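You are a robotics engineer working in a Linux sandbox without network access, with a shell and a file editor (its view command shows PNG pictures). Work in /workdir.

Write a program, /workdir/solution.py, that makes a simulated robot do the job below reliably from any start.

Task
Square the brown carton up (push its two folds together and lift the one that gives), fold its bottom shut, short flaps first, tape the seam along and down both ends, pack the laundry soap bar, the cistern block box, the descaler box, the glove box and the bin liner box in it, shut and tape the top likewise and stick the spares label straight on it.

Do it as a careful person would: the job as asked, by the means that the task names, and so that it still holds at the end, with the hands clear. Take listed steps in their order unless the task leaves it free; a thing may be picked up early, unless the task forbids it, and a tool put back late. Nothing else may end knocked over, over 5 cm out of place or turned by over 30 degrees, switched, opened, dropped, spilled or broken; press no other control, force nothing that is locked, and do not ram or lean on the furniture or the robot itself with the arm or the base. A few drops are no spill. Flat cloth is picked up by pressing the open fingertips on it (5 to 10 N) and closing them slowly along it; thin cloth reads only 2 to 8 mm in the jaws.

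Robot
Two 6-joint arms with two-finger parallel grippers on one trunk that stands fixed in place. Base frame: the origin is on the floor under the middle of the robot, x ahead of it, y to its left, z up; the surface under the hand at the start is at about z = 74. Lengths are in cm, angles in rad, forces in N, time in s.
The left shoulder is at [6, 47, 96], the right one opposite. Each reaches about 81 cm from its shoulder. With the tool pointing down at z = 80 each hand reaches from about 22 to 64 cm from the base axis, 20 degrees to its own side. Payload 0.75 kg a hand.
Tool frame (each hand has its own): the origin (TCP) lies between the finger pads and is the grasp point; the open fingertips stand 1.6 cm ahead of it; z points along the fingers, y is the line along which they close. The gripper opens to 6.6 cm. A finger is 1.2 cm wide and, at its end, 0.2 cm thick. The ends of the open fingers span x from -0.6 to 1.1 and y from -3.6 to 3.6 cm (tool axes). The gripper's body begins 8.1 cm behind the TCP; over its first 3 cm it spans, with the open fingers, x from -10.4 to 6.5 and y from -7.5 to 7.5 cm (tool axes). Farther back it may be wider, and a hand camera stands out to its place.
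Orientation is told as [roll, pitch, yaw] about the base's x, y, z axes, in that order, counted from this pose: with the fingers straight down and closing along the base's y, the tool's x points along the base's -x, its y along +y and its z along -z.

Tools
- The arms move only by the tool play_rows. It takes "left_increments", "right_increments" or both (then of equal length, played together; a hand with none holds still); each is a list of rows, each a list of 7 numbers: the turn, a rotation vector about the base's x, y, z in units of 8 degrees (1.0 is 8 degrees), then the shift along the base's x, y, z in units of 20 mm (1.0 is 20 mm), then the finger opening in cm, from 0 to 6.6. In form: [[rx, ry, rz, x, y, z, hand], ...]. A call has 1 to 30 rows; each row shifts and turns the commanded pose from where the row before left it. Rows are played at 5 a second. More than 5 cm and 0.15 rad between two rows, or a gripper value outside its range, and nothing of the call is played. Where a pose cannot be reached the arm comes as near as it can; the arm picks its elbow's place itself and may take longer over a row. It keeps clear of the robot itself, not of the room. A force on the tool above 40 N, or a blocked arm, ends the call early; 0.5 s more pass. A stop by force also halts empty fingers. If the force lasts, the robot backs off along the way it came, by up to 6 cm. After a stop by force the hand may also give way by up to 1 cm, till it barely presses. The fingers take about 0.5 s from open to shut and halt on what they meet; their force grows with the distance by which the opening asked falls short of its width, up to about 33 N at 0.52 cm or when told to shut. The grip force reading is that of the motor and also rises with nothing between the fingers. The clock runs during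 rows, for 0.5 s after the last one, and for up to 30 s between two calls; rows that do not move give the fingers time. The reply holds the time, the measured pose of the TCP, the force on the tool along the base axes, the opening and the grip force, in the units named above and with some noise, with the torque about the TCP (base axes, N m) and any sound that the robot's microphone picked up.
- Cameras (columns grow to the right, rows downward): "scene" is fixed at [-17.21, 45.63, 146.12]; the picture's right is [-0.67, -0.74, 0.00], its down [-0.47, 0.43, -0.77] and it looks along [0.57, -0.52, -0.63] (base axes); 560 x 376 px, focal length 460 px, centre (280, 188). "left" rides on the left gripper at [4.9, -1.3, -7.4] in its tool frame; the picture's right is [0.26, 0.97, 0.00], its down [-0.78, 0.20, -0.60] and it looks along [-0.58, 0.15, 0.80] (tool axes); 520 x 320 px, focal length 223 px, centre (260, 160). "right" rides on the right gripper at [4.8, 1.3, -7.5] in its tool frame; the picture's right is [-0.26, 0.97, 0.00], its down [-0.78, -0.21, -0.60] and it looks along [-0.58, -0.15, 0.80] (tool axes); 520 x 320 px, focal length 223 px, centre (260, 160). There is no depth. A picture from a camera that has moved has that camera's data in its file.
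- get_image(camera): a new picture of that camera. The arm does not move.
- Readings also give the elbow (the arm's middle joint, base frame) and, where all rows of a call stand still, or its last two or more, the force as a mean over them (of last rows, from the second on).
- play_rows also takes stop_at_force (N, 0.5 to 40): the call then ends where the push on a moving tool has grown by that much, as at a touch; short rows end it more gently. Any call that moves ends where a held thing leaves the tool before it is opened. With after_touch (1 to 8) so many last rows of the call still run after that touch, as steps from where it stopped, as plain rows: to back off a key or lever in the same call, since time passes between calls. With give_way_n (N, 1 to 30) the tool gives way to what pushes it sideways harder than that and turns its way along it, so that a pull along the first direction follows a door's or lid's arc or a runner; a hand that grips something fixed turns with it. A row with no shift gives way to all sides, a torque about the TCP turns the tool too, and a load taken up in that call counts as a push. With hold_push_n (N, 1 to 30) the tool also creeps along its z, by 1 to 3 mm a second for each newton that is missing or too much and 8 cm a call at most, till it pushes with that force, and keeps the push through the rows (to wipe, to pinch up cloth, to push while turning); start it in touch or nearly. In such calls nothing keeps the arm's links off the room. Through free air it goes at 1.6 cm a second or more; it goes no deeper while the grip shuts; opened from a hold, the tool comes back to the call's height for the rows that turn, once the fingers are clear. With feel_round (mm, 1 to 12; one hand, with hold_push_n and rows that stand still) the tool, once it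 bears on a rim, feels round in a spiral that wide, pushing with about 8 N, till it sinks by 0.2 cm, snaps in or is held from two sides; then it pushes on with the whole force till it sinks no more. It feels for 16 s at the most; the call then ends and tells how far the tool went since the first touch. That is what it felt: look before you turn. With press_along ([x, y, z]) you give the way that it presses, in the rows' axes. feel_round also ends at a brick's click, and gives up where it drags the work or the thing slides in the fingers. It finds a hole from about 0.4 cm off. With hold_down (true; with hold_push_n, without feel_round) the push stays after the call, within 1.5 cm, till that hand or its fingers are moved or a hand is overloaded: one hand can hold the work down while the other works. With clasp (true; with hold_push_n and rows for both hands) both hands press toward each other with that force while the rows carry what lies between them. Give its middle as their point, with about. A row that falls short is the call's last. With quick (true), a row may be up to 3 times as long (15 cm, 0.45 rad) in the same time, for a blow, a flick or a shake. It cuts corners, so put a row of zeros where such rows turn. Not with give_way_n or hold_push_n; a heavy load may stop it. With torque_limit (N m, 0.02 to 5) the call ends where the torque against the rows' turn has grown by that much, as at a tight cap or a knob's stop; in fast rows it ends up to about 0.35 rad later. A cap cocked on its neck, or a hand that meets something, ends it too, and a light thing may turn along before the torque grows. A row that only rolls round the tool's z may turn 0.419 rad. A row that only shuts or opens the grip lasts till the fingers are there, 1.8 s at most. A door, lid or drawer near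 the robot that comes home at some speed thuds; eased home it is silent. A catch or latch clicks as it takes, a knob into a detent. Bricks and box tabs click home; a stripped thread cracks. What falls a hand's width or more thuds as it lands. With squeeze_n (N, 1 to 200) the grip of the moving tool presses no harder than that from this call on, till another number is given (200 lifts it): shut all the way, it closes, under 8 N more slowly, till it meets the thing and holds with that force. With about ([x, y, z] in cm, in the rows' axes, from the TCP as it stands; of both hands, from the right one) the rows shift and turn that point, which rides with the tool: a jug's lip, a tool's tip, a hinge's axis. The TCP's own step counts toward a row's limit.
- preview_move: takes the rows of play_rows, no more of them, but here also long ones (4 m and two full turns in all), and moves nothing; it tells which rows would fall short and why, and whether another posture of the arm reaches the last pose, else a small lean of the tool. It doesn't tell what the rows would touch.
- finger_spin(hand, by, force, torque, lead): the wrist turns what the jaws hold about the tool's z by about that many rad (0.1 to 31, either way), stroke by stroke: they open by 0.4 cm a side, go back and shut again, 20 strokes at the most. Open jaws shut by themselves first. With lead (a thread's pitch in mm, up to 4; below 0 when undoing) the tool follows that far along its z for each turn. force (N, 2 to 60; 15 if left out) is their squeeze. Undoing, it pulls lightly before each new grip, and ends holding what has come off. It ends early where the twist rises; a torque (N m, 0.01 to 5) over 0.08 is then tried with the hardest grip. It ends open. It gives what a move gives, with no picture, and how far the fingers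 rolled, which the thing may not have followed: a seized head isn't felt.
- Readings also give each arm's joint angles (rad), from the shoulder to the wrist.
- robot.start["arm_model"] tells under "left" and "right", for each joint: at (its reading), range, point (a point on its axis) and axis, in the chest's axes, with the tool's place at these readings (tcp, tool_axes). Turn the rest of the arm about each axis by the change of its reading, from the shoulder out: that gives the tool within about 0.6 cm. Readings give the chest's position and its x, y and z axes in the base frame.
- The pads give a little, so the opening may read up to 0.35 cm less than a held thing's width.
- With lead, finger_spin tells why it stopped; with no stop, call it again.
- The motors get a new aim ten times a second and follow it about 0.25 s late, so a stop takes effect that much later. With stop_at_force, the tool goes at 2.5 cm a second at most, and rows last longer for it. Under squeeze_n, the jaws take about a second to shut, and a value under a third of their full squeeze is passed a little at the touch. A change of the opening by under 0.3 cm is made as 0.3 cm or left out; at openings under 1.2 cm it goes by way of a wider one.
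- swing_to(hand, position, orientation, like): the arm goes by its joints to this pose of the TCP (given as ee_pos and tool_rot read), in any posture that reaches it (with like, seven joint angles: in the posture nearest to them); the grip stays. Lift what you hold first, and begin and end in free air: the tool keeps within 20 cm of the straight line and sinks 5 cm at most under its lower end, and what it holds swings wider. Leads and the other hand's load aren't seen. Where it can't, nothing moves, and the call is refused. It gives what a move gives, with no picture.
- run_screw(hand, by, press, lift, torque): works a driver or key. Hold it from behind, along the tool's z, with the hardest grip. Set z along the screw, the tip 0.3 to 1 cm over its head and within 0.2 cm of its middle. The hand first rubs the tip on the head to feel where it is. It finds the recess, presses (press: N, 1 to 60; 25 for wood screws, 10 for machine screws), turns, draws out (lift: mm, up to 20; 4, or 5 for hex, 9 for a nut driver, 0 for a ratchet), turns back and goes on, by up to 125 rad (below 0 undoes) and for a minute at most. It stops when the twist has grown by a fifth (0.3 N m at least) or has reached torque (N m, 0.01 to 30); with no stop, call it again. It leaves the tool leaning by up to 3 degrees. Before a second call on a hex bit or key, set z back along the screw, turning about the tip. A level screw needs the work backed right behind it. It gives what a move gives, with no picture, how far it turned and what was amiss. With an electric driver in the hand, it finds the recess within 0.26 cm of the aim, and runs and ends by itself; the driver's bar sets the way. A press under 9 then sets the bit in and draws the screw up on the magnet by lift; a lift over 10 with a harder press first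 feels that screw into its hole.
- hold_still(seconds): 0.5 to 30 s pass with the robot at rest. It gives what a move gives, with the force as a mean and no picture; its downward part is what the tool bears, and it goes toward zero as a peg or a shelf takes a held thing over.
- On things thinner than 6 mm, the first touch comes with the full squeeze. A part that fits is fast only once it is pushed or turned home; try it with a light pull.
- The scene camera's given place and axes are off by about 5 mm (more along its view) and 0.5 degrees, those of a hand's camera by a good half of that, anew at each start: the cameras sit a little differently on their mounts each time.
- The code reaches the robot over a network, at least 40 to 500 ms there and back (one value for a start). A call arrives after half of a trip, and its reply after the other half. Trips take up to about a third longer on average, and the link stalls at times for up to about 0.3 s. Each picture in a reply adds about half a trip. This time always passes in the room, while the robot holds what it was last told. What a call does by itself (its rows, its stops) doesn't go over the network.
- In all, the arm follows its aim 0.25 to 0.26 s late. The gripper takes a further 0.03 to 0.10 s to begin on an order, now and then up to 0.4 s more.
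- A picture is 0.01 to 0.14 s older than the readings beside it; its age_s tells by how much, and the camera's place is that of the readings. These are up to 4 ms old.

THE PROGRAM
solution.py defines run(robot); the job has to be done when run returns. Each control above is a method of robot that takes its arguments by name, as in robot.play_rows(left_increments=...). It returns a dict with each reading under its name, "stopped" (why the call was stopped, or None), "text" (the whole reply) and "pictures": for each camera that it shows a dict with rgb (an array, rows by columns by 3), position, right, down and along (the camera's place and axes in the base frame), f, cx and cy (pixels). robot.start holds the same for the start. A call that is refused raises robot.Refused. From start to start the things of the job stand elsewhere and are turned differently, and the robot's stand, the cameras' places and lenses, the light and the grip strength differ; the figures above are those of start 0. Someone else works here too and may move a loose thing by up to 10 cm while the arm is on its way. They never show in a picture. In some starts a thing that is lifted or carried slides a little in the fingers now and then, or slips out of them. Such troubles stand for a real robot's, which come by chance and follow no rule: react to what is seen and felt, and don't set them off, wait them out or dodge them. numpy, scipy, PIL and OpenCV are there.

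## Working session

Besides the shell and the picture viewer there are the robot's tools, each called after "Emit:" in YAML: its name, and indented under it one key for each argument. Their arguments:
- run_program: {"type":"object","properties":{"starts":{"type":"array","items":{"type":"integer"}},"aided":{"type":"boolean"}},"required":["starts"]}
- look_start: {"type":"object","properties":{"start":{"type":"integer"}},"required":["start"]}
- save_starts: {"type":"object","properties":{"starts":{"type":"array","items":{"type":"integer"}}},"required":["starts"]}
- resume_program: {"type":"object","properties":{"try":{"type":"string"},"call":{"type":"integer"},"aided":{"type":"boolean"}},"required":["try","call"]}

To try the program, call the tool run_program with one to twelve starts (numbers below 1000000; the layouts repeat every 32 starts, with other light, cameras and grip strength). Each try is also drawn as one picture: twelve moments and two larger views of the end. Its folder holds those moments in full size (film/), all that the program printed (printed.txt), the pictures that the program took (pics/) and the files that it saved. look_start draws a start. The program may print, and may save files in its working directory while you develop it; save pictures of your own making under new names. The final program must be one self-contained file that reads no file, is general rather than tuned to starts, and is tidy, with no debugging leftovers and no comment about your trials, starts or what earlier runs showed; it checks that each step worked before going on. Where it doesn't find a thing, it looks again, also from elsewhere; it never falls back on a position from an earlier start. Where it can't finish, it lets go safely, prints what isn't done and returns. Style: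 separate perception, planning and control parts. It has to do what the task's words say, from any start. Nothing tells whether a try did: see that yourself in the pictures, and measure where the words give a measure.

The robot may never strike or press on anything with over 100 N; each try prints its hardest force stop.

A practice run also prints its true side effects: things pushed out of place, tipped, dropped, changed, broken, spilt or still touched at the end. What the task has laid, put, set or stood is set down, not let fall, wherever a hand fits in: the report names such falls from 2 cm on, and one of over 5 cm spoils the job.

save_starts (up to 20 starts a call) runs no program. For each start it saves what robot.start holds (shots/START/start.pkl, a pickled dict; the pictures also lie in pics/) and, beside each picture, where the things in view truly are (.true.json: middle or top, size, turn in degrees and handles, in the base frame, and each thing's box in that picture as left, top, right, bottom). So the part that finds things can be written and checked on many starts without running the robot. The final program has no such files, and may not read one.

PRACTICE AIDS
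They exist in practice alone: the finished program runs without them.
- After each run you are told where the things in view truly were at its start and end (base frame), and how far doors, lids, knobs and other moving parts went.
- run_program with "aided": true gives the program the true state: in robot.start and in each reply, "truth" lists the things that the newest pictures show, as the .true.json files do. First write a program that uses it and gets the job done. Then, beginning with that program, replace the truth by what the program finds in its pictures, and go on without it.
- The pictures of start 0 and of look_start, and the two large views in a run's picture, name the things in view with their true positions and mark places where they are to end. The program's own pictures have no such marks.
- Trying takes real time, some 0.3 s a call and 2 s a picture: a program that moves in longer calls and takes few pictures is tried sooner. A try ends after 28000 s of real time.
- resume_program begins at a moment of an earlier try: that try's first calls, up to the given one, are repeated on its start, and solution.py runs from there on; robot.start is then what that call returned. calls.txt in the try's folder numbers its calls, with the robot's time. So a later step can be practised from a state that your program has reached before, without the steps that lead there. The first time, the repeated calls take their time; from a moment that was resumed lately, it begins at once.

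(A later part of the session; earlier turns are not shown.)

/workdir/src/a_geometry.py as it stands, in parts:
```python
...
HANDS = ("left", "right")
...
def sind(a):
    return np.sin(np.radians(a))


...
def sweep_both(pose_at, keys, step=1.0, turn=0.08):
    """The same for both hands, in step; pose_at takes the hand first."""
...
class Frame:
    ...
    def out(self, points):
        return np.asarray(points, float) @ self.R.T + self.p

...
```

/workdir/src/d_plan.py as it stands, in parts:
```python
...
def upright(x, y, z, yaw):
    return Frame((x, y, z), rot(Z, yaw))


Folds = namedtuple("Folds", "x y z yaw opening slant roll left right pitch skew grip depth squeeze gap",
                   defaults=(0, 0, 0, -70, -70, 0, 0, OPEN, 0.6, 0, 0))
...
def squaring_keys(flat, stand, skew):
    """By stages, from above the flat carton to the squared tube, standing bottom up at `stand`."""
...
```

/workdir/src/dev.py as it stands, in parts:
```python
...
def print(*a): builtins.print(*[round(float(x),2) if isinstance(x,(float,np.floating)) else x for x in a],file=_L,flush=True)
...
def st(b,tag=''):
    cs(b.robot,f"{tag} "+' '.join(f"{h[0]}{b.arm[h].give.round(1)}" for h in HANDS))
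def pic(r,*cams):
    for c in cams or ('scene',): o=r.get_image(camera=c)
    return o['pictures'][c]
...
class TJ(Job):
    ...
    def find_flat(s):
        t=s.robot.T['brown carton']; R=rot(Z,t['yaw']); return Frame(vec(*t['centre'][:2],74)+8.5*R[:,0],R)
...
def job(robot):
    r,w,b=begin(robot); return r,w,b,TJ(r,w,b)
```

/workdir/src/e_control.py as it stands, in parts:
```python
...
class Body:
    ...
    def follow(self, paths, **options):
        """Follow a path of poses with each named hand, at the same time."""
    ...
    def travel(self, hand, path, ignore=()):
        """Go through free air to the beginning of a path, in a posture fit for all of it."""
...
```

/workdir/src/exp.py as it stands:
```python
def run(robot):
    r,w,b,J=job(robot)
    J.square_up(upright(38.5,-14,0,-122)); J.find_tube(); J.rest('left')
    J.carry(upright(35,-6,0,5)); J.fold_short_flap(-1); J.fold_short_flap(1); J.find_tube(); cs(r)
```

```bash
cd /workdir; for f in $(grep -l "=Dia(" runs/0*/solution.py | head -4); do echo "== $f"; sed -n '/^def run/,$p' $f | head -12 | cut -c1-260; done; f=$(grep -l "=Dia(" runs/0*/solution.py | head -1); head -16 $(dirname $f)/log.txt | cut -c1-200
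```

```text
== runs/013_start10/solution.py
def run(robot):
    c=C(robot); h='right'; l='left'
    o,ex,ez=fr(c); d=Dia(c,o-1*ez,c.T()['brown carton']['yaw'])
    P=d.st(d.cur)
    c.play({k:seg(c.cmd[k],(P[k][0]+12*Z,*P[k][1:])) for k in P})
    for k in P:
        c.go(k,d=-8*Z); c.settle(k,P[k][0]+4*Z); c.go(k,d=-6*Z,ds=.5,stop_at_force=4); c.show(k); print(P[k][0])
    c.img('scene','left','right')
    d.to(sq=3); d.to(th=12,sq=5,eL=-62,eR=-62); d.to(th=25,sq=5,eL=-50,eR=-55,z=.8); c.img('scene')
    d.to(th=45,al=-10,z=6,s=-7,eL=-35,eR=-45,gL=5,gR=4,dep=1,sq=3); c.img('scene')
    d.to(th=90,al=-35,z=20,s=-8,eL=0,eR=-10,gL=4,gR=4,dep=1.9,sq=1,yaw=-90,k=12); c.img('scene','left','right')
    d.to(th=120,al=-43,z=23,s=-6,eL=12,eR=-12,dep=1.15,sq=1); 
== runs/014_start10/solution.py
def run(robot):
    c=C(robot); h='right'; l='left'
    ez=rot(Z,-81)@Y; d=Dia(c,A(38.3,-12.6,74)-1*ez,-81)
    d.to(sq=3); d.to(th=12,sq=5,eL=-67,eR=-72); d.to(th=25,sq=4,eL=-57,eR=-75); d.to(th=38,sq=3,eL=-45,eR=-75); c.img('scene','left','right')
    d.to(th=50,al=-8,z=4,s=-9,eL=-33,eR=-58,gL=3.5,gR=3.5,dep=.8,sq=2.5); c.img('scene','left','right')
    d.to(th=70,al=-25,z=12,s=-8,eL=-20,eR=-35,gL=3,gR=3,dep=1.2,sq=2,yaw=-86); 
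    d.to(th=90,al=-35,z=20,s=-8,eL=0,eR=-10,dep=1.5,sq=1.5,yaw=-90); c.img('scene','left','right')
    if c.T()['brown carton back wall']['now']>130: return
    d.to(th=120,al=-43,z=23,s=-6,eL=12,eR=-12,dep=1.15,sq=1,gL=4,gR=4); 
    d.to(th=150,al=-43,z=24,s=-2,eL=25,eR=-25,dep=.55,sq=1); c.img('scene','left','right')
    d.to(th=120,al=-43,z=23,s=-6,eL=12,eR=-12,dep=1.15,sq=1); 
    d.to(th=100,al=-38,z=22,s=-8,eL=10,eR=-10,dep=1.7,sq=1); c.img('scene')
== runs/015_start10/solution.py
def run(robot):
    c=C(robot); h='right'; l='left'
    ez=rot(Z,-81)@Y; d=Dia(c,A(38.3,-12.6,74)-1*ez,-81)
    d.cur.update(th=90,al=-35,z=20,s=-8,eL=0,eR=-10,dep=1.5,sq=1.5,yaw=-90,gL=3,gR=3); c.cmd=d.st(d.cur)
    d.to(roll=45,z=22,eL=10); d.to(roll=90,z=20); c.img('scene')
    d.to(z=15.5); c.img('scene')
    d.to(th=130,al=-44,z=15.5,s=-3,eL=20,eR=-20,dep=.9,gL=4,gR=4,sq=1);c.img('scene')
    d.to(th=90,al=-35,s=-8,eL=10,eR=-10,dep=2,sq=0)
    d.to(th=60,al=-24,s=-11,eL=6,eR=-6,dep=2,sq=0,gL=6,gR=6); c.img('scene'); c.cs()
    d.to(sq=-8); c.img('scene','left','right'); c.cs()
== runs/017_start10/solution.py
def run(robot):
    c=C(robot); h='right'; l='left'
    ez=rot(Z,-81)@Y; d=Dia(c,A(38.3,-12.6,74)-1*ez,-81)
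    d.cur.update(th=90,al=-35,z=20,s=-8,eL=0,eR=-10,dep=1.5,sq=1.5,yaw=-90,gL=3,gR=3); c.cmd=d.st(d.cur)
    d.to(roll=45,z=22,eL=10,pitch=15); d.to(roll=90,z=20,pitch=35,s=-17,dx=2.5,yaw=-70,k=14); c.img('scene'); print(c.R(l))
    d.to(z=16,yaw=-55); c.img('scene')
    d.to(th=132,al=-44,z=15.5,s=-11,eL=20,eR=-20,dep=.9,gL=4,gR=4,sq=1);c.img('scene')
    d.to(th=90,al=-35,s=-17,z=14.5,eL=10,eR=-10,dep=2,sq=0)
    d.to(sq=-6,gL=6,gR=6); c.img('scene','left','right'); c.cs()
    d.to(z=35); c.img('scene','left','right'); c.cs()
  ! ['stopped in row 11 (left hand): touch']
 t8 l p[35.83 -2.34 76.36] e[0. 0. 0.] a[0. 0. 0.] F[-1.9  3.4  1.3] op6.57
[35.63 -2.15 76.57]
  ! ['stopped in row 10 (right hand): touch']
 t13 r p[ 41.48 -39.98  76.59] e[0. 0. 0.] a[0. 0. 0.] F[ 0.1  0.7 -3.1] op6.57
[ 41.65 -40.16  76.57]
{'sq': 3}
    l e[0.47 0.86 0.01] F[-9.1 19.2  5. ] r e[ 0.34 -1.41 -0.02] F[ 6.2 -5.7 -0.2]
  C  [38.6, -12.7, 74.2] -81.0 0 bb=0 lb=0 rb=-0 lt=0 rt=-0 bw=178 lw=2 rw=2
{'th': 12, 'sq': 5, 'eL': -62, 'eR': -62}
    l e[ 1.31  1.22 -0.31] F[2.  3.6 5. ] r e[ 0.36 -2.38 -0.4 ] F[ 1.8 -9.5 -5.2]
  C  [39.4, -13.5, 74.4] -83.0 1 bb=0 lb=0 rb=-0 lt=0 rt=-0 bw=166 lw=14 rw=14
{'th': 25, 'sq': 5, 'eL': -50, 'eR': -55, 'z': 0.8}
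    l e[ 0.66  0.62 -1.07] F[ 7.5 -6.6 -6.8] r e[-0.15 -0.66 -0.5 ] F[ 0.2 -0.9 -5.4]
  C  [39.2, -14.3, 76.4] -82.0 11 bb=0 lb=0 rb=-0 lt=0 rt=-0 bw=167 lw=13 rw=13
{'th': 45, 'al': -10, 'z': 6, 's': -7, 'eL': -35, 'eR': -45, 'gL': 5, 'gR': 4, 'dep': 1, 'sq': 3}
```

```bash
cd /workdir; dev/b <<'E'
def run(robot):
    r,w,b,J=job(robot); flat=J.find_flat()
    def on(along,height,**m): return Folds(*flat.out((along,0,height)),flat.yaw,**m)
    K=squaring_keys(flat,upright(38.5,-14,0,-122),0)
    paths={s:sweep_both(fold_pose,k) for s,k in K.items()}
    for h in HANDS: b.travel(h,sum((s[h] for s in paths.values()),[]))
    b.follow({h:p[:-3] for h,p in paths['reach'].items()},free=True)
    cur=K['reach'][-1]
    for k in [cur,on(0,.5),on(0,.5,squeeze=6),on(0,.5,squeeze=10),on(0,.5,squeeze=14),on(0,1.2,opening=5,squeeze=14),on(0,1.2,opening=5,squeeze=18),on(-.2,2.3,opening=12,left=-67,right=-72,squeeze=18),on(-.8,4.1,opening=25,left=-57,right=-75,squeeze=12),on(-1.8,5.7,opening=38,left=-45,right=-75,squeeze=8)]:
        b.follow(sweep_both(fold_pose,[cur,k],.5)); cur=k; pic(r); st(b,f'{k.opening} {k.squeeze}'); print('     ',r.T['brown carton left wall']['now'],[b.reply[h+'_contact_force'] for h in HANDS])
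E
```

```text
(no output)
```

Emit:
run_program:
  starts: [10]
  aided: true

```text
start 10: the program ran to its end; ended at 25 s after 24 calls; force stops 1, the hardest at 40 N; side effects: sp carton is still touched; sp carton right is still touched; sp carton back is still touched; sp carton left is still touched; picture: runs/047_start10/film.png
truly, at the start (base frame, cm): brown carton middle [38.3, -12.6, 74.2], turned -81.0 degrees; laundry soap bar middle [36.8, 33.6, 75.7], turned 66.0 degrees; brown carton inside top [33.6, -13.3, 82.8], turned -81.0 degrees; cistern block box middle [28.8, 13.2, 75.5], turned -10.0 degrees; descaler box middle [25.2, 26.7, 75.8], turned -92.0 degrees; glove box middle [28.2, -46.0, 75.9], turned 1.0 degrees; bin liner box middle [47.2, -48.7, 76.0], turned 1.0 degrees; spares label middle [44.1, 13.5, 81.5], turned -108.0 degrees; brown carton back bottom flap middle [31.3, -30.8, 75.2], turned to 0.0 degrees (shut 90.0, open 0.0); brown carton back wall middle [40.9, -29.3, 75.2], turned to 178.0 degrees (shut 90.0, open 0.0); brown carton front bottom flap middle [28.7, -14.0, 74.2], turned to 0.0 degrees (shut 90.0, open 0.0); brown carton left bottom flap middle [28.6, -10.5, 74.9], turned to 0.0 degrees (shut 90.0, open 0.0); brown carton left wall middle [37.7, -9.1, 74.9], turned to 2.0 degrees (shut 90.0, open 0.0); brown carton back top flap middle [50.4, -27.9, 75.2], turned to 0.0 degrees (shut 90.0, open 0.0); brown carton front top flap middle [47.8, -11.1, 74.2], turned to 0.0 degrees (shut 90.0, open 0.0); brown carton left top flap middle [46.9, -7.7, 74.9], turned to 0.0 degrees (shut 90.0, open 0.0)
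truly, at the end (base frame, cm): brown carton middle [38.3, -13.4, 74.2], turned -79.0 degrees; laundry soap bar middle [36.8, 33.6, 75.7], turned 66.0 degrees; brown carton inside top [33.6, -14.3, 82.9], turned -79.0 degrees; cistern block box middle [28.8, 13.2, 75.5], turned -10.0 degrees; descaler box middle [25.2, 26.7, 75.8], turned -92.0 degrees; glove box middle [28.2, -46.3, 75.9], turned 0.0 degrees; bin liner box middle [47.2, -48.7, 76.0], turned 1.0 degrees; spares label middle [44.1, 13.5, 81.5], turned -108.0 degrees; brown carton left wall middle [37.2, -7.6, 80.2], turned to 42.2 degrees (shut 90.0, open 0.0); brown carton right wall middle [41.7, -31.5, 79.9], turned to 42.2 degrees (shut 90.0, open 0.0); brown carton back wall middle [40.6, -25.7, 86.0], turned to 137.8 degrees (shut 90.0, open 0.0); brown carton left top flap middle [46.3, -5.9, 80.2], turned to 0.0 degrees (shut 90.0, open 0.0); brown carton left bottom flap middle [28.1, -9.4, 80.2], turned to -0.0 degrees (shut 90.0, open 0.0); brown carton right bottom flap middle [32.6, -33.2, 79.9], turned to -0.0 degrees (shut 90.0, open 0.0); brown carton right top flap middle [50.8, -29.7, 79.9], turned to -0.0 degrees (shut 90.0, open 0.0); brown carton back bottom flap middle [31.2, -27.5, 86.0], turned to 0.0 degrees (shut 90.0, open 0.0)
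truly, parts that move: brown carton back bottom flap turns from 90 (shut) to 0 (open) degrees: 0 at the start, 0 to 0 on the way, 0 at the end; brown carton back wall turns from 90 (shut) to 0 (open) degrees: 178 at the start, 137.8 to 178 on the way, 137.8 at the end; brown carton front bottom flap turns from 90 (shut) to 0 (open) degrees: 0 at the start, 0 to 0.1 on the way, 0.1 at the end; brown carton left bottom flap turns from 90 (shut) to 0 (open) degrees: 0 at the start, 0 to 0 on the way, -0 at the end; brown carton left wall turns from 90 (shut) to 0 (open) degrees: 2 at the start, 2 to 42.2 on the way, 42.2 at the end; brown carton back top flap turns from 90 (shut) to 0 (open) degrees: 0 at the start, 0 to 0 on the way, 0 at the end; brown carton front top flap turns from 90 (shut) to 0 (open) degrees: 0 at the start, 0 to 0 on the way, 0 at the end; brown carton left top flap turns from 90 (shut) to 0 (open) degrees: 0 at the start, 0 to 0 on the way, 0 at the end
```

```bash
cd /workdir; dev/l 260
```

```text
/workdir/runs/047_start10 24 24.7 s get_image
  C6 0 0 l[0.  0.1 0. ] r[-0.  -0.1  0.2] [38.3, -12.6, 74.2] -81.0 0 bw=178
      2.0 [[0.6, 0.0, 3.7], [-0.7, -1.6, 12.6]]
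  C8 0 0 l[0.1 0.  0. ] r[ 0.2 -1.   0.2] [38.2, -12.7, 74.2] -81.0 0 bw=178
      2.0 [[-5.3, 10.4, 3.1], [1.9, -5.3, 8.3]]
  C10 0 6 l[-0.3 -0.4  0.1] r[ 0.1 -0.5  0.2] [38.1, -13.1, 74.2] -80.0 0 bw=178
      2.0 [[-5.6, 16.1, 5.8], [5.1, -12.5, 2.2]]
  C12 0 10 l[-0.1 -0.4  0. ] r[ 0.1 -0.5  0.2] [38.2, -13.1, 74.2] -80.0 0 bw=178
      2.0 [[-3.8, 18.6, 5.3], [4.1, -18.4, 2.8]]
  ! 13 ['stopped in row 3 (right hand): the arm was blocked (hand on something outside); the commanded pose is now the measured one']
  C14 0 14 l[ 0. -0. -0.] r[0. 0. 0.] [38.3, -13.2, 74.2] -81.0 0 bw=178
      2.0 [[1.5, -2.3, 3.6], [1.8, -1.6, 3.1]]
  ! 15 ['stopped in row 5 (right hand): the arm was blocked (hand on something outside); the commanded pose is now the measured one']
  C16 5 14 l[ 0. -0.  0.] r[ 0. -0.  0.] [38.7, -13.2, 74.4] -82.0 1 bw=178
      2.0 [[1.5, -1.8, 0.6], [-0.5, -0.2, 2.5]]
  ! 17 ['stopped in row 3 (right hand): the arm was blocked (hand on something outside); the commanded pose is now the measured one']
  C18 5 18 l[ 0. -0. -0.] r[0. 0. 0.] [38.6, -13.0, 74.2] -82.0 0 bw=175 lw=5
      5.1 [[-4.6, 7.6, 1.0], [-1.0, -0.8, 1.0]]
  ! 19 ['stopped in row 3 (left hand): the force on the tool passed its limit at 40 N (the readings are from after the stop); the commanded pose is now the measured one']
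  C20 12 18 l[-0.  0. -0.] r[0. 0. 0.] [38.8, -13.1, 74.3] -82.0 1 bw=175 lw=5
      5.0 [[-4.1, 8.5, 2.6], [2.0, -0.5, 2.4]]
  ! 21 ['stopped in row 4 (right hand): the arm was blocked (hand on something outside); the commanded pose is now the measured one']
  C22 25 12 l[ 0. -0.  0.] r[-0.  0. -0.] [38.8, -13.3, 74.9] -82.0 3 bw=175 lw=5
      5.0 [[-5.8, 9.8, 2.4], [-2.2, -0.3, 2.1]]
  C24 38 8 l[-0.1 -0.6  0.1] r[0.4 0.1 0.2] [38.3, -13.4, 74.2] -79.0 0 bw=138 lw=42
      42.2 [[6.1, -0.4, -10.3], [1.3, -12.8, -1.6]]
```

```bash
cd /workdir; dev/b <<'E'
def run(robot):
    r,w,b,J=job(robot); flat=J.find_flat()
    def on(along,height,**m): return Folds(*flat.out((along,0,height)),flat.yaw,**m)
    K=squaring_keys(flat,upright(38.5,-14,0,-122),0)
    paths={s:sweep_both(fold_pose,k) for s,k in K.items()}
    for h in HANDS: b.travel(h,sum((s[h] for s in paths.values()),[]))
    b.follow({h:p[:-3] for h,p in paths['reach'].items()},free=True)
    cur=K['reach'][-1]
    def L(s): return on(0,1.3,opening=2,slant=1.3,squeeze=s,gap=.4)
    for k in [cur,on(0,.5,gap=.4),on(0,.5,squeeze=4,gap=.4),L(4),L(6),L(8),L(9),L(10),L(11),L(12),on(-.2,2.3,opening=12,left=-67,right=-72,squeeze=11,gap=.4),on(-.8,4.1,opening=25,left=-57,right=-75,squeeze=8),on(-1.8,5.7,opening=38,left=-45,right=-75,squeeze=5)]:
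        b.follow(sweep_both(fold_pose,[cur,k],.5)); cur=k; pic(r); st(b,f'{k.opening} {k.squeeze}'); print('     ',r.T['brown carton left wall']['now'],[b.reply[h+'_contact_force'] for h in HANDS],[round(np.linalg.norm(a.aim.p-a.read_pose.p),1) for a in b.arm.values()])
    print(r.T['brown carton'],r.T['brown carton inside'])
E
```

```text
(no output)
```

Emit:
resume_program:
  try: "047_start10"
  call: 1
  aided: true

```text
start 10: the program ran to its end; ended at 29 s after 30 calls; force stops 0; side effects: sp carton is still touched; sp carton right is still touched; picture: runs/048_start10/film.png
truly, at the start (base frame, cm): brown carton middle [38.3, -12.6, 74.2], turned -81.0 degrees; laundry soap bar middle [36.8, 33.6, 75.7], turned 66.0 degrees; brown carton inside top [33.6, -13.3, 82.8], turned -81.0 degrees; cistern block box middle [28.8, 13.2, 75.5], turned -10.0 degrees; descaler box middle [25.2, 26.7, 75.8], turned -92.0 degrees; glove box middle [28.2, -46.0, 75.9], turned 1.0 degrees; bin liner box middle [47.2, -48.7, 76.0], turned 1.0 degrees; spares label middle [44.1, 13.5, 81.5], turned -108.0 degrees; brown carton back bottom flap middle [31.3, -30.8, 75.2], turned to 0.0 degrees (shut 90.0, open 0.0); brown carton back wall middle [40.9, -29.3, 75.2], turned to 178.0 degrees (shut 90.0, open 0.0); brown carton front bottom flap middle [28.7, -14.0, 74.2], turned to 0.0 degrees (shut 90.0, open 0.0); brown carton left bottom flap middle [28.6, -10.5, 74.9], turned to 0.0 degrees (shut 90.0, open 0.0); brown carton left wall middle [37.7, -9.1, 74.9], turned to 2.0 degrees (shut 90.0, open 0.0); brown carton back top flap middle [50.4, -27.9, 75.2], turned to 0.0 degrees (shut 90.0, open 0.0); brown carton front top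 flap middle [47.8, -11.1, 74.2], turned to 0.0 degrees (shut 90.0, open 0.0); brown carton left top flap middle [46.9, -7.7, 74.9], turned to 0.0 degrees (shut 90.0, open 0.0)
truly, at the end (base frame, cm): brown carton middle [38.6, -12.3, 77.2], turned -80.0 degrees; laundry soap bar middle [36.8, 33.6, 75.7], turned 66.0 degrees; brown carton inside top [33.7, -10.9, 85.6], turned -80.0 degrees; cistern block box middle [28.8, 13.2, 75.5], turned -10.0 degrees; descaler box middle [25.2, 26.7, 75.8], turned -92.0 degrees; glove box middle [28.2, -46.4, 75.9], turned 0.0 degrees; bin liner box middle [47.2, -48.7, 76.0], turned 1.0 degrees; spares label middle [44.1, 13.5, 81.5], turned -108.0 degrees; brown carton left wall middle [38.0, -8.8, 77.0], turned to 2.0 degrees (shut 90.0, open 0.0); brown carton back wall middle [41.3, -28.3, 82.4], turned to 178.0 degrees (shut 90.0, open 0.0); brown carton right bottom flap middle [32.8, -33.3, 82.7], turned to -0.0 degrees (shut 90.0, open 0.0); brown carton left bottom flap middle [28.9, -10.3, 77.0], turned to 0.0 degrees (shut 90.0, open 0.0); brown carton left top flap middle [47.1, -7.2, 76.9], turned to 0.0 degrees (shut 90.0, open 0.0); brown carton back bottom flap middle [31.8, -29.9, 82.4], turned to 0.0 degrees (shut 90.0, open 0.0); brown carton back top flap middle [50.8, -26.7, 82.3], turned to 0.0 degrees (shut 90.0, open 0.0); brown carton front bottom flap middle [29.1, -13.9, 77.2], turned to -0.0 degrees (shut 90.0, open 0.0)
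truly, parts that move: brown carton back bottom flap turns from 90 (shut) to 0 (open) degrees: 0 at the start, 0 to 0 on the way, 0 at the end; brown carton back wall turns from 90 (shut) to 0 (open) degrees: 178 at the start, 178 to 178 on the way, 178 at the end; brown carton front bottom flap turns from 90 (shut) to 0 (open) degrees: 0 at the start, 0 to 0 on the way, -0 at the end; brown carton left bottom flap turns from 90 (shut) to 0 (open) degrees: 0 at the start, 0 to 0 on the way, 0 at the end; brown carton left wall turns from 90 (shut) to 0 (open) degrees: 2 at the start, 2 to 2 on the way, 2 at the end; brown carton back top flap turns from 90 (shut) to 0 (open) degrees: 0 at the start, 0 to 0 on the way, 0 at the end; brown carton front top flap turns from 90 (shut) to 0 (open) degrees: 0 at the start, 0 to 0 on the way, 0 at the end; brown carton left top flap turns from 90 (shut) to 0 (open) degrees: 0 at the start, 0 to 0 on the way, 0 at the end
```

```bash
cd /workdir; dev/l 260 | sed 's/np.float64//g'
```

```text
/workdir/runs/048_start10 31 28.7 s get_image
  C6 0 0 l[0.2 0.2 0. ] r[-0.  -0.   0.2] [38.3, -12.6, 74.2] -81.0 0 bw=178
      2.0 [[0.1, -0.6, 4.7], [-1.6, -1.5, 10.7]] [(0.7), (0.2)]
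  C8 0 0 l[0.3 0.1 0. ] r[ 0.1 -0.6  0.2] [38.3, -12.6, 74.2] -81.0 0 bw=178
      2.0 [[-5.8, 10.1, 3.2], [2.4, -3.5, 7.9]] [(1.3), (0.7)]
  C10 0 4 l[-0.8 -0.9  0.1] r[ 0.1 -0.6  0.2] [38.0, -13.1, 74.2] -80.0 0 bw=178
      2.0 [[-3.9, 8.5, 1.5], [2.4, -9.5, 9.4]] [(1.7), (2.1)]
  C12 2 4 l[-0.3 -0.6  0.1] r[-0.5 -0.  -0.4] [38.1, -12.9, 74.5] -81.0 1 bw=178
      2.0 [[-3.1, 10.6, 3.5], [2.0, -6.2, -5.9]] [(1.9), (1.9)]
  C14 2 6 l[-0.2 -0.6  0.1] r[-0.4  0.1 -0.2] [38.2, -12.8, 74.5] -81.0 2 bw=178
      2.0 [[-4.9, 12.4, 2.8], [8.1, -8.6, -4.8]] [(2.5), (2.3)]
  C16 2 8 l[-0.  -0.6  0.2] r[-0.5  0.  -0.2] [38.3, -12.9, 74.5] -81.0 2 bw=178
      2.0 [[-0.1, 9.5, 1.8], [6.2, -13.2, -4.5]] [(3.2), (3.0)]
  C18 2 9 l[-0.  -0.6  0.2] r[-0.5  0.  -0.2] [38.3, -12.9, 74.5] -81.0 2 bw=178
      2.0 [[-0.5, 13.3, 2.9], [5.3, -14.5, -5.8]] [(3.6), (3.4)]
  C20 2 10 l[ 0.  -0.6  0.1] r[-0.5  0.  -0.2] [38.4, -12.9, 74.5] -81.0 2 bw=178
      2.0 [[-0.7, 14.0, 1.9], [8.2, -16.8, -4.7]] [(4.0), (3.7)]
  C22 2 11 l[ 0.1 -0.6  0.1] r[-0.5  0.  -0.2] [38.4, -12.9, 74.5] -82.0 2 bw=178
      2.0 [[-2.5, 17.8, 3.6], [4.0, -18.2, -4.1]] [(4.4), (4.0)]
  C24 2 12 l[ 0.1 -0.6  0.1] r[-0.5 -0.  -0.2] [38.4, -12.9, 74.5] -82.0 2 bw=178
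      2.0 [[-4.2, 21.6, 3.5], [6.9, -19.7, -5.3]] [(4.7), (4.4)]
  C26 12 11 l[ 0.1 -0.6  0.1] r[-0.4 -0.2 -0.4] [38.4, -12.8, 75.1] -82.0 4 bw=178
      2.0 [[4.3, 4.9, 1.5], [5.2, -17.4, -4.8]] [(4.6), (4.3)]
  C28 25 8 l[ 0.1 -0.2 -0.1] r[ 0.3 -1.1 -0.1] [38.6, -12.7, 76.2] -81.0 10 bw=178
      2.0 [[3.2, 4.4, 1.1], [2.3, -17.2, -2.9]] [(3.9), (4.2)]
  C30 38 5 l[ 0.1  0.1 -0.1] r[ 0.8 -2.2 -0. ] [38.6, -12.3, 77.2] -80.0 14 bw=178
      2.0 [[3.4, 2.2, -2.3], [2.5, -17.2, -1.1]] [(3.1), (4.2)]
{'name': 'brown carton', 'centre': [38.6, -12.3, 77.2], 'size': [24.0, 10.6, 0.4], 'yaw': -80.0, 'tilt': 14, 'foot_top_z': [74.0, 80.4]} {'name': 'brown carton inside', 'top': [33.7, -10.9, 85.6], 'size': [22.8, 15.8], 'yaw': -80.0}
```

```bash
cd /workdir; dev/b <<'E'
def run(robot):
    r,w,b,J=job(robot); flat=J.find_flat()
    def on(along,height,**m): return Folds(*flat.out((along,0,height)),flat.yaw,**m)
    K=squaring_keys(flat,upright(38.5,-14,0,-122),0)
    paths={s:sweep_both(fold_pose,k) for s,k in K.items()}
    for h in HANDS: b.travel(h,sum((s[h] for s in paths.values()),[]))
    b.follow({h:p[:-3] for h,p in paths['reach'].items()},free=True)
    def go(keys,d):
        P=sweep_both(fold_pose,keys,.5); b.follow({h:[p._replace(p=p.p+d[h]*Z) for p in P[h]] for h in HANDS})
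    def tipz(h): a=b.arm[h].at; return round(float(min(a.out((0,s*3.3,1.6))[2] for s in(1,-1))-74),2)
    for zl,zr,F in [(0,1,10),(.4,1,10),(.4,.8,10),(.4,1.2,10),(.4,.4,10),(.2,1,6),(.4,1,3),(0,.8,10),(0,1.2,10),(.6,1,10)]:
        d={'left':zl-.4,'right':zr-1}
        def k(th,s,gap=.3): return on(0,.4+8.3*sind(th),opening=th,squeeze=s,gap=gap,depth=0)
        go([k(2,0,1.2),k(2,0,.8)],d); t0=[tipz(h) for h in HANDS]
        go([k(2,0,.8),k(2,F)],d); t1=[tipz(h) for h in HANDS]
        go([k(2,F),k(9,F)],d); pic(r); print(zl,zr,F,t0,t1,'->',r.T['brown carton left wall']['now'],r.T['brown carton']['tilt'],b.reply['right_contact_force'])
        go([k(9,F),k(1,3),k(2,0,1.2)],d); pic(r); print('     back',r.T['brown carton left wall']['now'],r.T['brown carton']['centre'],r.T['brown carton']['yaw'])
        flat=J.find_flat()
E
```

```text
(no output)
```

Emit:
resume_program:
  try: "047_start10"
  call: 1
  aided: true

```text
start 10: the program ran to its end; ended at 85 s after 64 calls; force stops 0; side effects: sp carton back is still touched; sp carton left is still touched; sp label feed is still touched; sp label is still touched; picture: runs/049_start10/film.png
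truly, at the start (base frame, cm): brown carton middle [38.3, -12.6, 74.2], turned -81.0 degrees; laundry soap bar middle [36.8, 33.6, 75.7], turned 66.0 degrees; brown carton inside top [33.6, -13.3, 82.8], turned -81.0 degrees; cistern block box middle [28.8, 13.2, 75.5], turned -10.0 degrees; descaler box middle [25.2, 26.7, 75.8], turned -92.0 degrees; glove box middle [28.2, -46.0, 75.9], turned 1.0 degrees; bin liner box middle [47.2, -48.7, 76.0], turned 1.0 degrees; spares label middle [44.1, 13.5, 81.5], turned -108.0 degrees; brown carton back bottom flap middle [31.3, -30.8, 75.2], turned to 0.0 degrees (shut 90.0, open 0.0); brown carton back wall middle [40.9, -29.3, 75.2], turned to 178.0 degrees (shut 90.0, open 0.0); brown carton front bottom flap middle [28.7, -14.0, 74.2], turned to 0.0 degrees (shut 90.0, open 0.0); brown carton left bottom flap middle [28.6, -10.5, 74.9], turned to 0.0 degrees (shut 90.0, open 0.0); brown carton left wall middle [37.7, -9.1, 74.9], turned to 2.0 degrees (shut 90.0, open 0.0); brown carton back top flap middle [50.4, -27.9, 75.2], turned to 0.0 degrees (shut 90.0, open 0.0); brown carton front top flap middle [47.8, -11.1, 74.2], turned to 0.0 degrees (shut 90.0, open 0.0); brown carton left top flap middle [46.9, -7.7, 74.9], turned to 0.0 degrees (shut 90.0, open 0.0)
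truly, at the end (base frame, cm): brown carton middle [33.0, -1.9, 74.2], turned -108.0 degrees; laundry soap bar middle [36.8, 33.6, 75.7], turned 66.0 degrees; brown carton inside top [28.5, -0.4, 82.8], turned -108.0 degrees; cistern block box middle [29.3, 16.2, 75.5], turned -21.0 degrees; descaler box middle [25.2, 26.7, 75.8], turned -92.0 degrees; glove box middle [28.2, -46.0, 75.9], turned 1.0 degrees; bin liner box middle [47.2, -48.7, 76.0], turned 1.0 degrees; spares label middle [44.7, 14.9, 81.5], turned -115.0 degrees; brown carton left wall middle [34.1, 1.4, 74.9], turned to 2.0 degrees (shut 90.0, open 0.0); brown carton back wall middle [27.7, -18.1, 75.2], turned to 178.0 degrees (shut 90.0, open 0.0); brown carton left bottom flap middle [25.3, 4.3, 74.9], turned to -0.1 degrees (shut 90.0, open 0.0); brown carton left top flap middle [42.9, -1.5, 74.9], turned to 0.0 degrees (shut 90.0, open 0.0); brown carton front bottom flap middle [23.8, 1.1, 74.2], turned to 0.0 degrees (shut 90.0, open 0.0); brown carton back bottom flap middle [18.5, -15.0, 75.1], turned to 0.4 degrees (shut 90.0, open 0.0); brown carton back top flap middle [36.8, -21.1, 75.1], turned to 0.2 degrees (shut 90.0, open 0.0); brown carton front top flap middle [42.1, -4.9, 74.2], turned to 0.1 degrees (shut 90.0, open 0.0)
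truly, parts that move: brown carton back bottom flap turns from 90 (shut) to 0 (open) degrees: 0 at the start, 0 to 0.4 on the way, 0.4 at the end; brown carton back wall turns from 90 (shut) to 0 (open) degrees: 178 at the start, 171.5 to 178 on the way, 178 at the end; brown carton front bottom flap turns from 90 (shut) to 0 (open) degrees: 0 at the start, 0 to 0 on the way, 0 at the end; brown carton left bottom flap turns from 90 (shut) to 0 (open) degrees: 0 at the start, -0.2 to 0 on the way, -0.1 at the end; brown carton left wall turns from 90 (shut) to 0 (open) degrees: 2 at the start, 2 to 8.5 on the way, 2 at the end; brown carton back top flap turns from 90 (shut) to 0 (open) degrees: 0 at the start, 0 to 0.2 on the way, 0.2 at the end; brown carton front top flap turns from 90 (shut) to 0 (open) degrees: 0 at the start, 0 to 0.2 on the way, 0.1 at the end; brown carton left top flap turns from 90 (shut) to 0 (open) degrees: 0 at the start, -0.1 to 0.1 on the way, 0 at the end
```

```bash
cd /workdir; dev/l 260 | sed 's/np.float64//g'
```

```text
/workdir/runs/049_start10 65 85.2 s get_image
0 1 10 [-0.02, 1.03] [0.06, 0.95] -> 8.5 0 [3.8, -15.1, -3.8]
     back 2.0 [38.5, -12.5, 74.2] -82.0
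0.4 1 10 [0.49, 0.8] [1.41, 0.81] -> 2.0 0 [1.6, -0.2, -5.8]
     back 2.0 [38.5, -7.7, 74.2] -85.0
0.4 0.8 10 [0.81, 0.54] [1.11, 0.55] -> 2.0 3 [-0.5, -4.2, -6.7]
     back 2.0 [36.8, -4.4, 74.2] -100.0
0.4 1.2 10 [0.79, 1.18] [0.89, 1.42] -> 2.0 0 [-1.3, -0.4, -6.5]
     back 2.0 [35.5, -3.0, 74.2] -104.0
0.4 0.4 10 [0.82, 0.35] [0.9, 0.52] -> 2.0 3 [2.4, -4.3, -7.6]
     back 2.0 [34.5, -1.6, 74.2] -109.0
0.2 1 6 [0.8, 1.0] [0.79, 1.09] -> 2.0 0 [-0.7, 0.9, -4.7]
     back 2.0 [34.2, -1.3, 74.2] -109.0
0.4 1 3 [0.8, 0.99] [0.78, 1.09] -> 2.0 0 [-0.4, 1.2, -4.4]
     back 2.0 [34.0, -0.9, 74.2] -110.0
0 0.8 10 [0.81, 0.94] [0.77, 0.87] -> 2.1 2 [-3.9, -7.7, -7.3]
     back 2.0 [34.1, -0.9, 74.2] -110.0
0 1.2 10 [0.8, 1.2] [0.77, 1.61] -> 2.0 0 [0.1, 1.8, -4.5]
     back 2.0 [34.0, -1.0, 74.2] -110.0
0.6 1 10 [0.82, 1.01] [0.77, 1.16] -> 2.0 0 [0.1, 0.7, -4.1]
     back 2.0 [33.0, -1.9, 74.2] -108.0
```

```bash
cd /workdir; sed -i 's/for zl,zr,F in .*/for zl,zr,F in [(-.3,z,F) for z,F in ((.5,10),(.65,10),(.8,10),(.8,6),(.95,6),(.95,3),(.95,10),(1.1,6),(1.1,10),(1.25,6),(1.25,10))]:/' src/exp.py; dev/b k
```

```text
(no output)
```

Emit:
resume_program:
  try: "047_start10"
  call: 1
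  aided: true

```text
start 10: the program ran to its end; ended at 87 s after 70 calls; force stops 0; side effects: none; picture: runs/050_start10/film.png
truly, at the start (base frame, cm): brown carton middle [38.3, -12.6, 74.2], turned -81.0 degrees; laundry soap bar middle [36.8, 33.6, 75.7], turned 66.0 degrees; brown carton inside top [33.6, -13.3, 82.8], turned -81.0 degrees; cistern block box middle [28.8, 13.2, 75.5], turned -10.0 degrees; descaler box middle [25.2, 26.7, 75.8], turned -92.0 degrees; glove box middle [28.2, -46.0, 75.9], turned 1.0 degrees; bin liner box middle [47.2, -48.7, 76.0], turned 1.0 degrees; spares label middle [44.1, 13.5, 81.5], turned -108.0 degrees; brown carton back bottom flap middle [31.3, -30.8, 75.2], turned to 0.0 degrees (shut 90.0, open 0.0); brown carton back wall middle [40.9, -29.3, 75.2], turned to 178.0 degrees (shut 90.0, open 0.0); brown carton front bottom flap middle [28.7, -14.0, 74.2], turned to 0.0 degrees (shut 90.0, open 0.0); brown carton left bottom flap middle [28.6, -10.5, 74.9], turned to 0.0 degrees (shut 90.0, open 0.0); brown carton left wall middle [37.7, -9.1, 74.9], turned to 2.0 degrees (shut 90.0, open 0.0); brown carton back top flap middle [50.4, -27.9, 75.2], turned to 0.0 degrees (shut 90.0, open 0.0); brown carton front top flap middle [47.8, -11.1, 74.2], turned to 0.0 degrees (shut 90.0, open 0.0); brown carton left top flap middle [46.9, -7.7, 74.9], turned to 0.0 degrees (shut 90.0, open 0.0)
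truly, at the end (base frame, cm): brown carton middle [40.1, -12.6, 74.2], turned -85.0 degrees; laundry soap bar middle [36.8, 33.6, 75.7], turned 66.0 degrees; brown carton inside top [35.4, -13.0, 82.8], turned -85.0 degrees; cistern block box middle [28.8, 13.2, 75.5], turned -10.0 degrees; descaler box middle [25.2, 26.7, 75.8], turned -92.0 degrees; glove box middle [28.2, -46.0, 75.9], turned 1.0 degrees; bin liner box middle [47.2, -48.7, 76.0], turned 1.0 degrees; spares label middle [44.1, 13.5, 81.5], turned -108.0 degrees; brown carton left wall middle [39.8, -9.1, 74.9], turned to 2.0 degrees (shut 90.0, open 0.0); brown carton back wall middle [41.4, -29.5, 75.2], turned to 178.0 degrees (shut 90.0, open 0.0); brown carton left bottom flap middle [30.6, -9.9, 74.9], turned to 0.0 degrees (shut 90.0, open 0.0); brown carton left top flap middle [49.0, -8.4, 74.9], turned to 0.0 degrees (shut 90.0, open 0.0); brown carton front bottom flap middle [30.5, -13.4, 74.2], turned to 0.0 degrees (shut 90.0, open 0.0); brown carton back top flap middle [51.0, -28.8, 75.2], turned to 0.0 degrees (shut 90.0, open 0.0); brown carton back bottom flap middle [31.8, -30.3, 75.2], turned to 0.0 degrees (shut 90.0, open 0.0); brown carton front top flap middle [49.7, -11.8, 74.2], turned to 0.0 degrees (shut 90.0, open 0.0)
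truly, parts that move: brown carton back bottom flap turns from 90 (shut) to 0 (open) degrees: 0 at the start, 0 to 0 on the way, 0 at the end; brown carton back wall turns from 90 (shut) to 0 (open) degrees: 178 at the start, 171.1 to 178 on the way, 178 at the end; brown carton front bottom flap turns from 90 (shut) to 0 (open) degrees: 0 at the start, 0 to 0 on the way, 0 at the end; brown carton left bottom flap turns from 90 (shut) to 0 (open) degrees: 0 at the start, 0 to 0 on the way, 0 at the end; brown carton left wall turns from 90 (shut) to 0 (open) degrees: 2 at the start, 2 to 8.9 on the way, 2 at the end; brown carton back top flap turns from 90 (shut) to 0 (open) degrees: 0 at the start, 0 to 0 on the way, 0 at the end; brown carton front top flap turns from 90 (shut) to 0 (open) degrees: 0 at the start, 0 to 0 on the way, 0 at the end; brown carton left top flap turns from 90 (shut) to 0 (open) degrees: 0 at the start, 0 to 0 on the way, 0 at the end
```

```bash
cd /workdir; dev/l 260 | sed 's/np.float64//g' | paste - - | cut -c1-200
```

```text
/workdir/runs/050_start10 71 87.1 s get_image	-0.3 0.5 10 [-0.03, 0.46] [-0.04, 0.39] -> 2.0 2 [2.5, -15.0, -5.0]
     back 2.0 [38.4, -12.6, 74.2] -81.0	-0.3 0.65 10 [-0.01, 0.6] [-0.04, 0.53] -> 2.0 3 [4.4, -15.4, -5.6]
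     back 2.0 [38.4, -12.6, 74.2] -82.0	-0.3 0.8 10 [-0.01, 0.52] [-0.06, 0.53] -> 2.0 3 [2.9, -15.9, -5.3]
     back 2.0 [38.7, -12.6, 74.2] -83.0	-0.3 0.8 6 [-0.01, 0.58] [-0.02, 0.58] -> 2.0 3 [1.0, -9.4, -6.1]
     back 2.0 [38.9, -12.6, 74.2] -83.0	-0.3 0.95 6 [-0.01, 0.76] [-0.01, 0.72] -> 2.0 3 [2.1, -10.4, -4.5]
     back 2.0 [39.0, -12.6, 74.2] -83.0	-0.3 0.95 3 [-0.0, 0.99] [-0.02, 0.79] -> 2.0 3 [0.4, -2.8, -6.4]
     back 2.0 [39.1, -12.5, 74.2] -83.0	-0.3 0.95 10 [-0.01, 1.04] [-0.06, 0.97] -> 8.9 0 [4.5, -13.8, -3.3]
     back 2.0 [39.3, -12.5, 74.2] -84.0	-0.3 1.1 6 [-0.01, 0.99] [-0.03, 0.99] -> 2.0 3 [1.3, -8.4, -5.5]
     back 2.0 [39.5, -12.5, 74.2] -84.0	-0.3 1.1 10 [-0.02, 1.08] [-0.03, 1.08] -> 8.5 0 [1.9, -14.5, -5.6]
     back 2.0 [39.7, -12.5, 74.2] -85.0	-0.3 1.25 6 [-0.02, 1.07] [-0.03, 1.06] -> 2.0 3 [1.3, -9.2, -5.3]
     back 2.0 [39.9, -12.5, 74.2] -85.0	-0.3 1.25 10 [-0.01, 1.29] [-0.03, 1.25] -> 8.5 0 [1.4, -16.1, -4.1]
     back 2.0 [40.1, -12.6, 74.2] -85.0	
```

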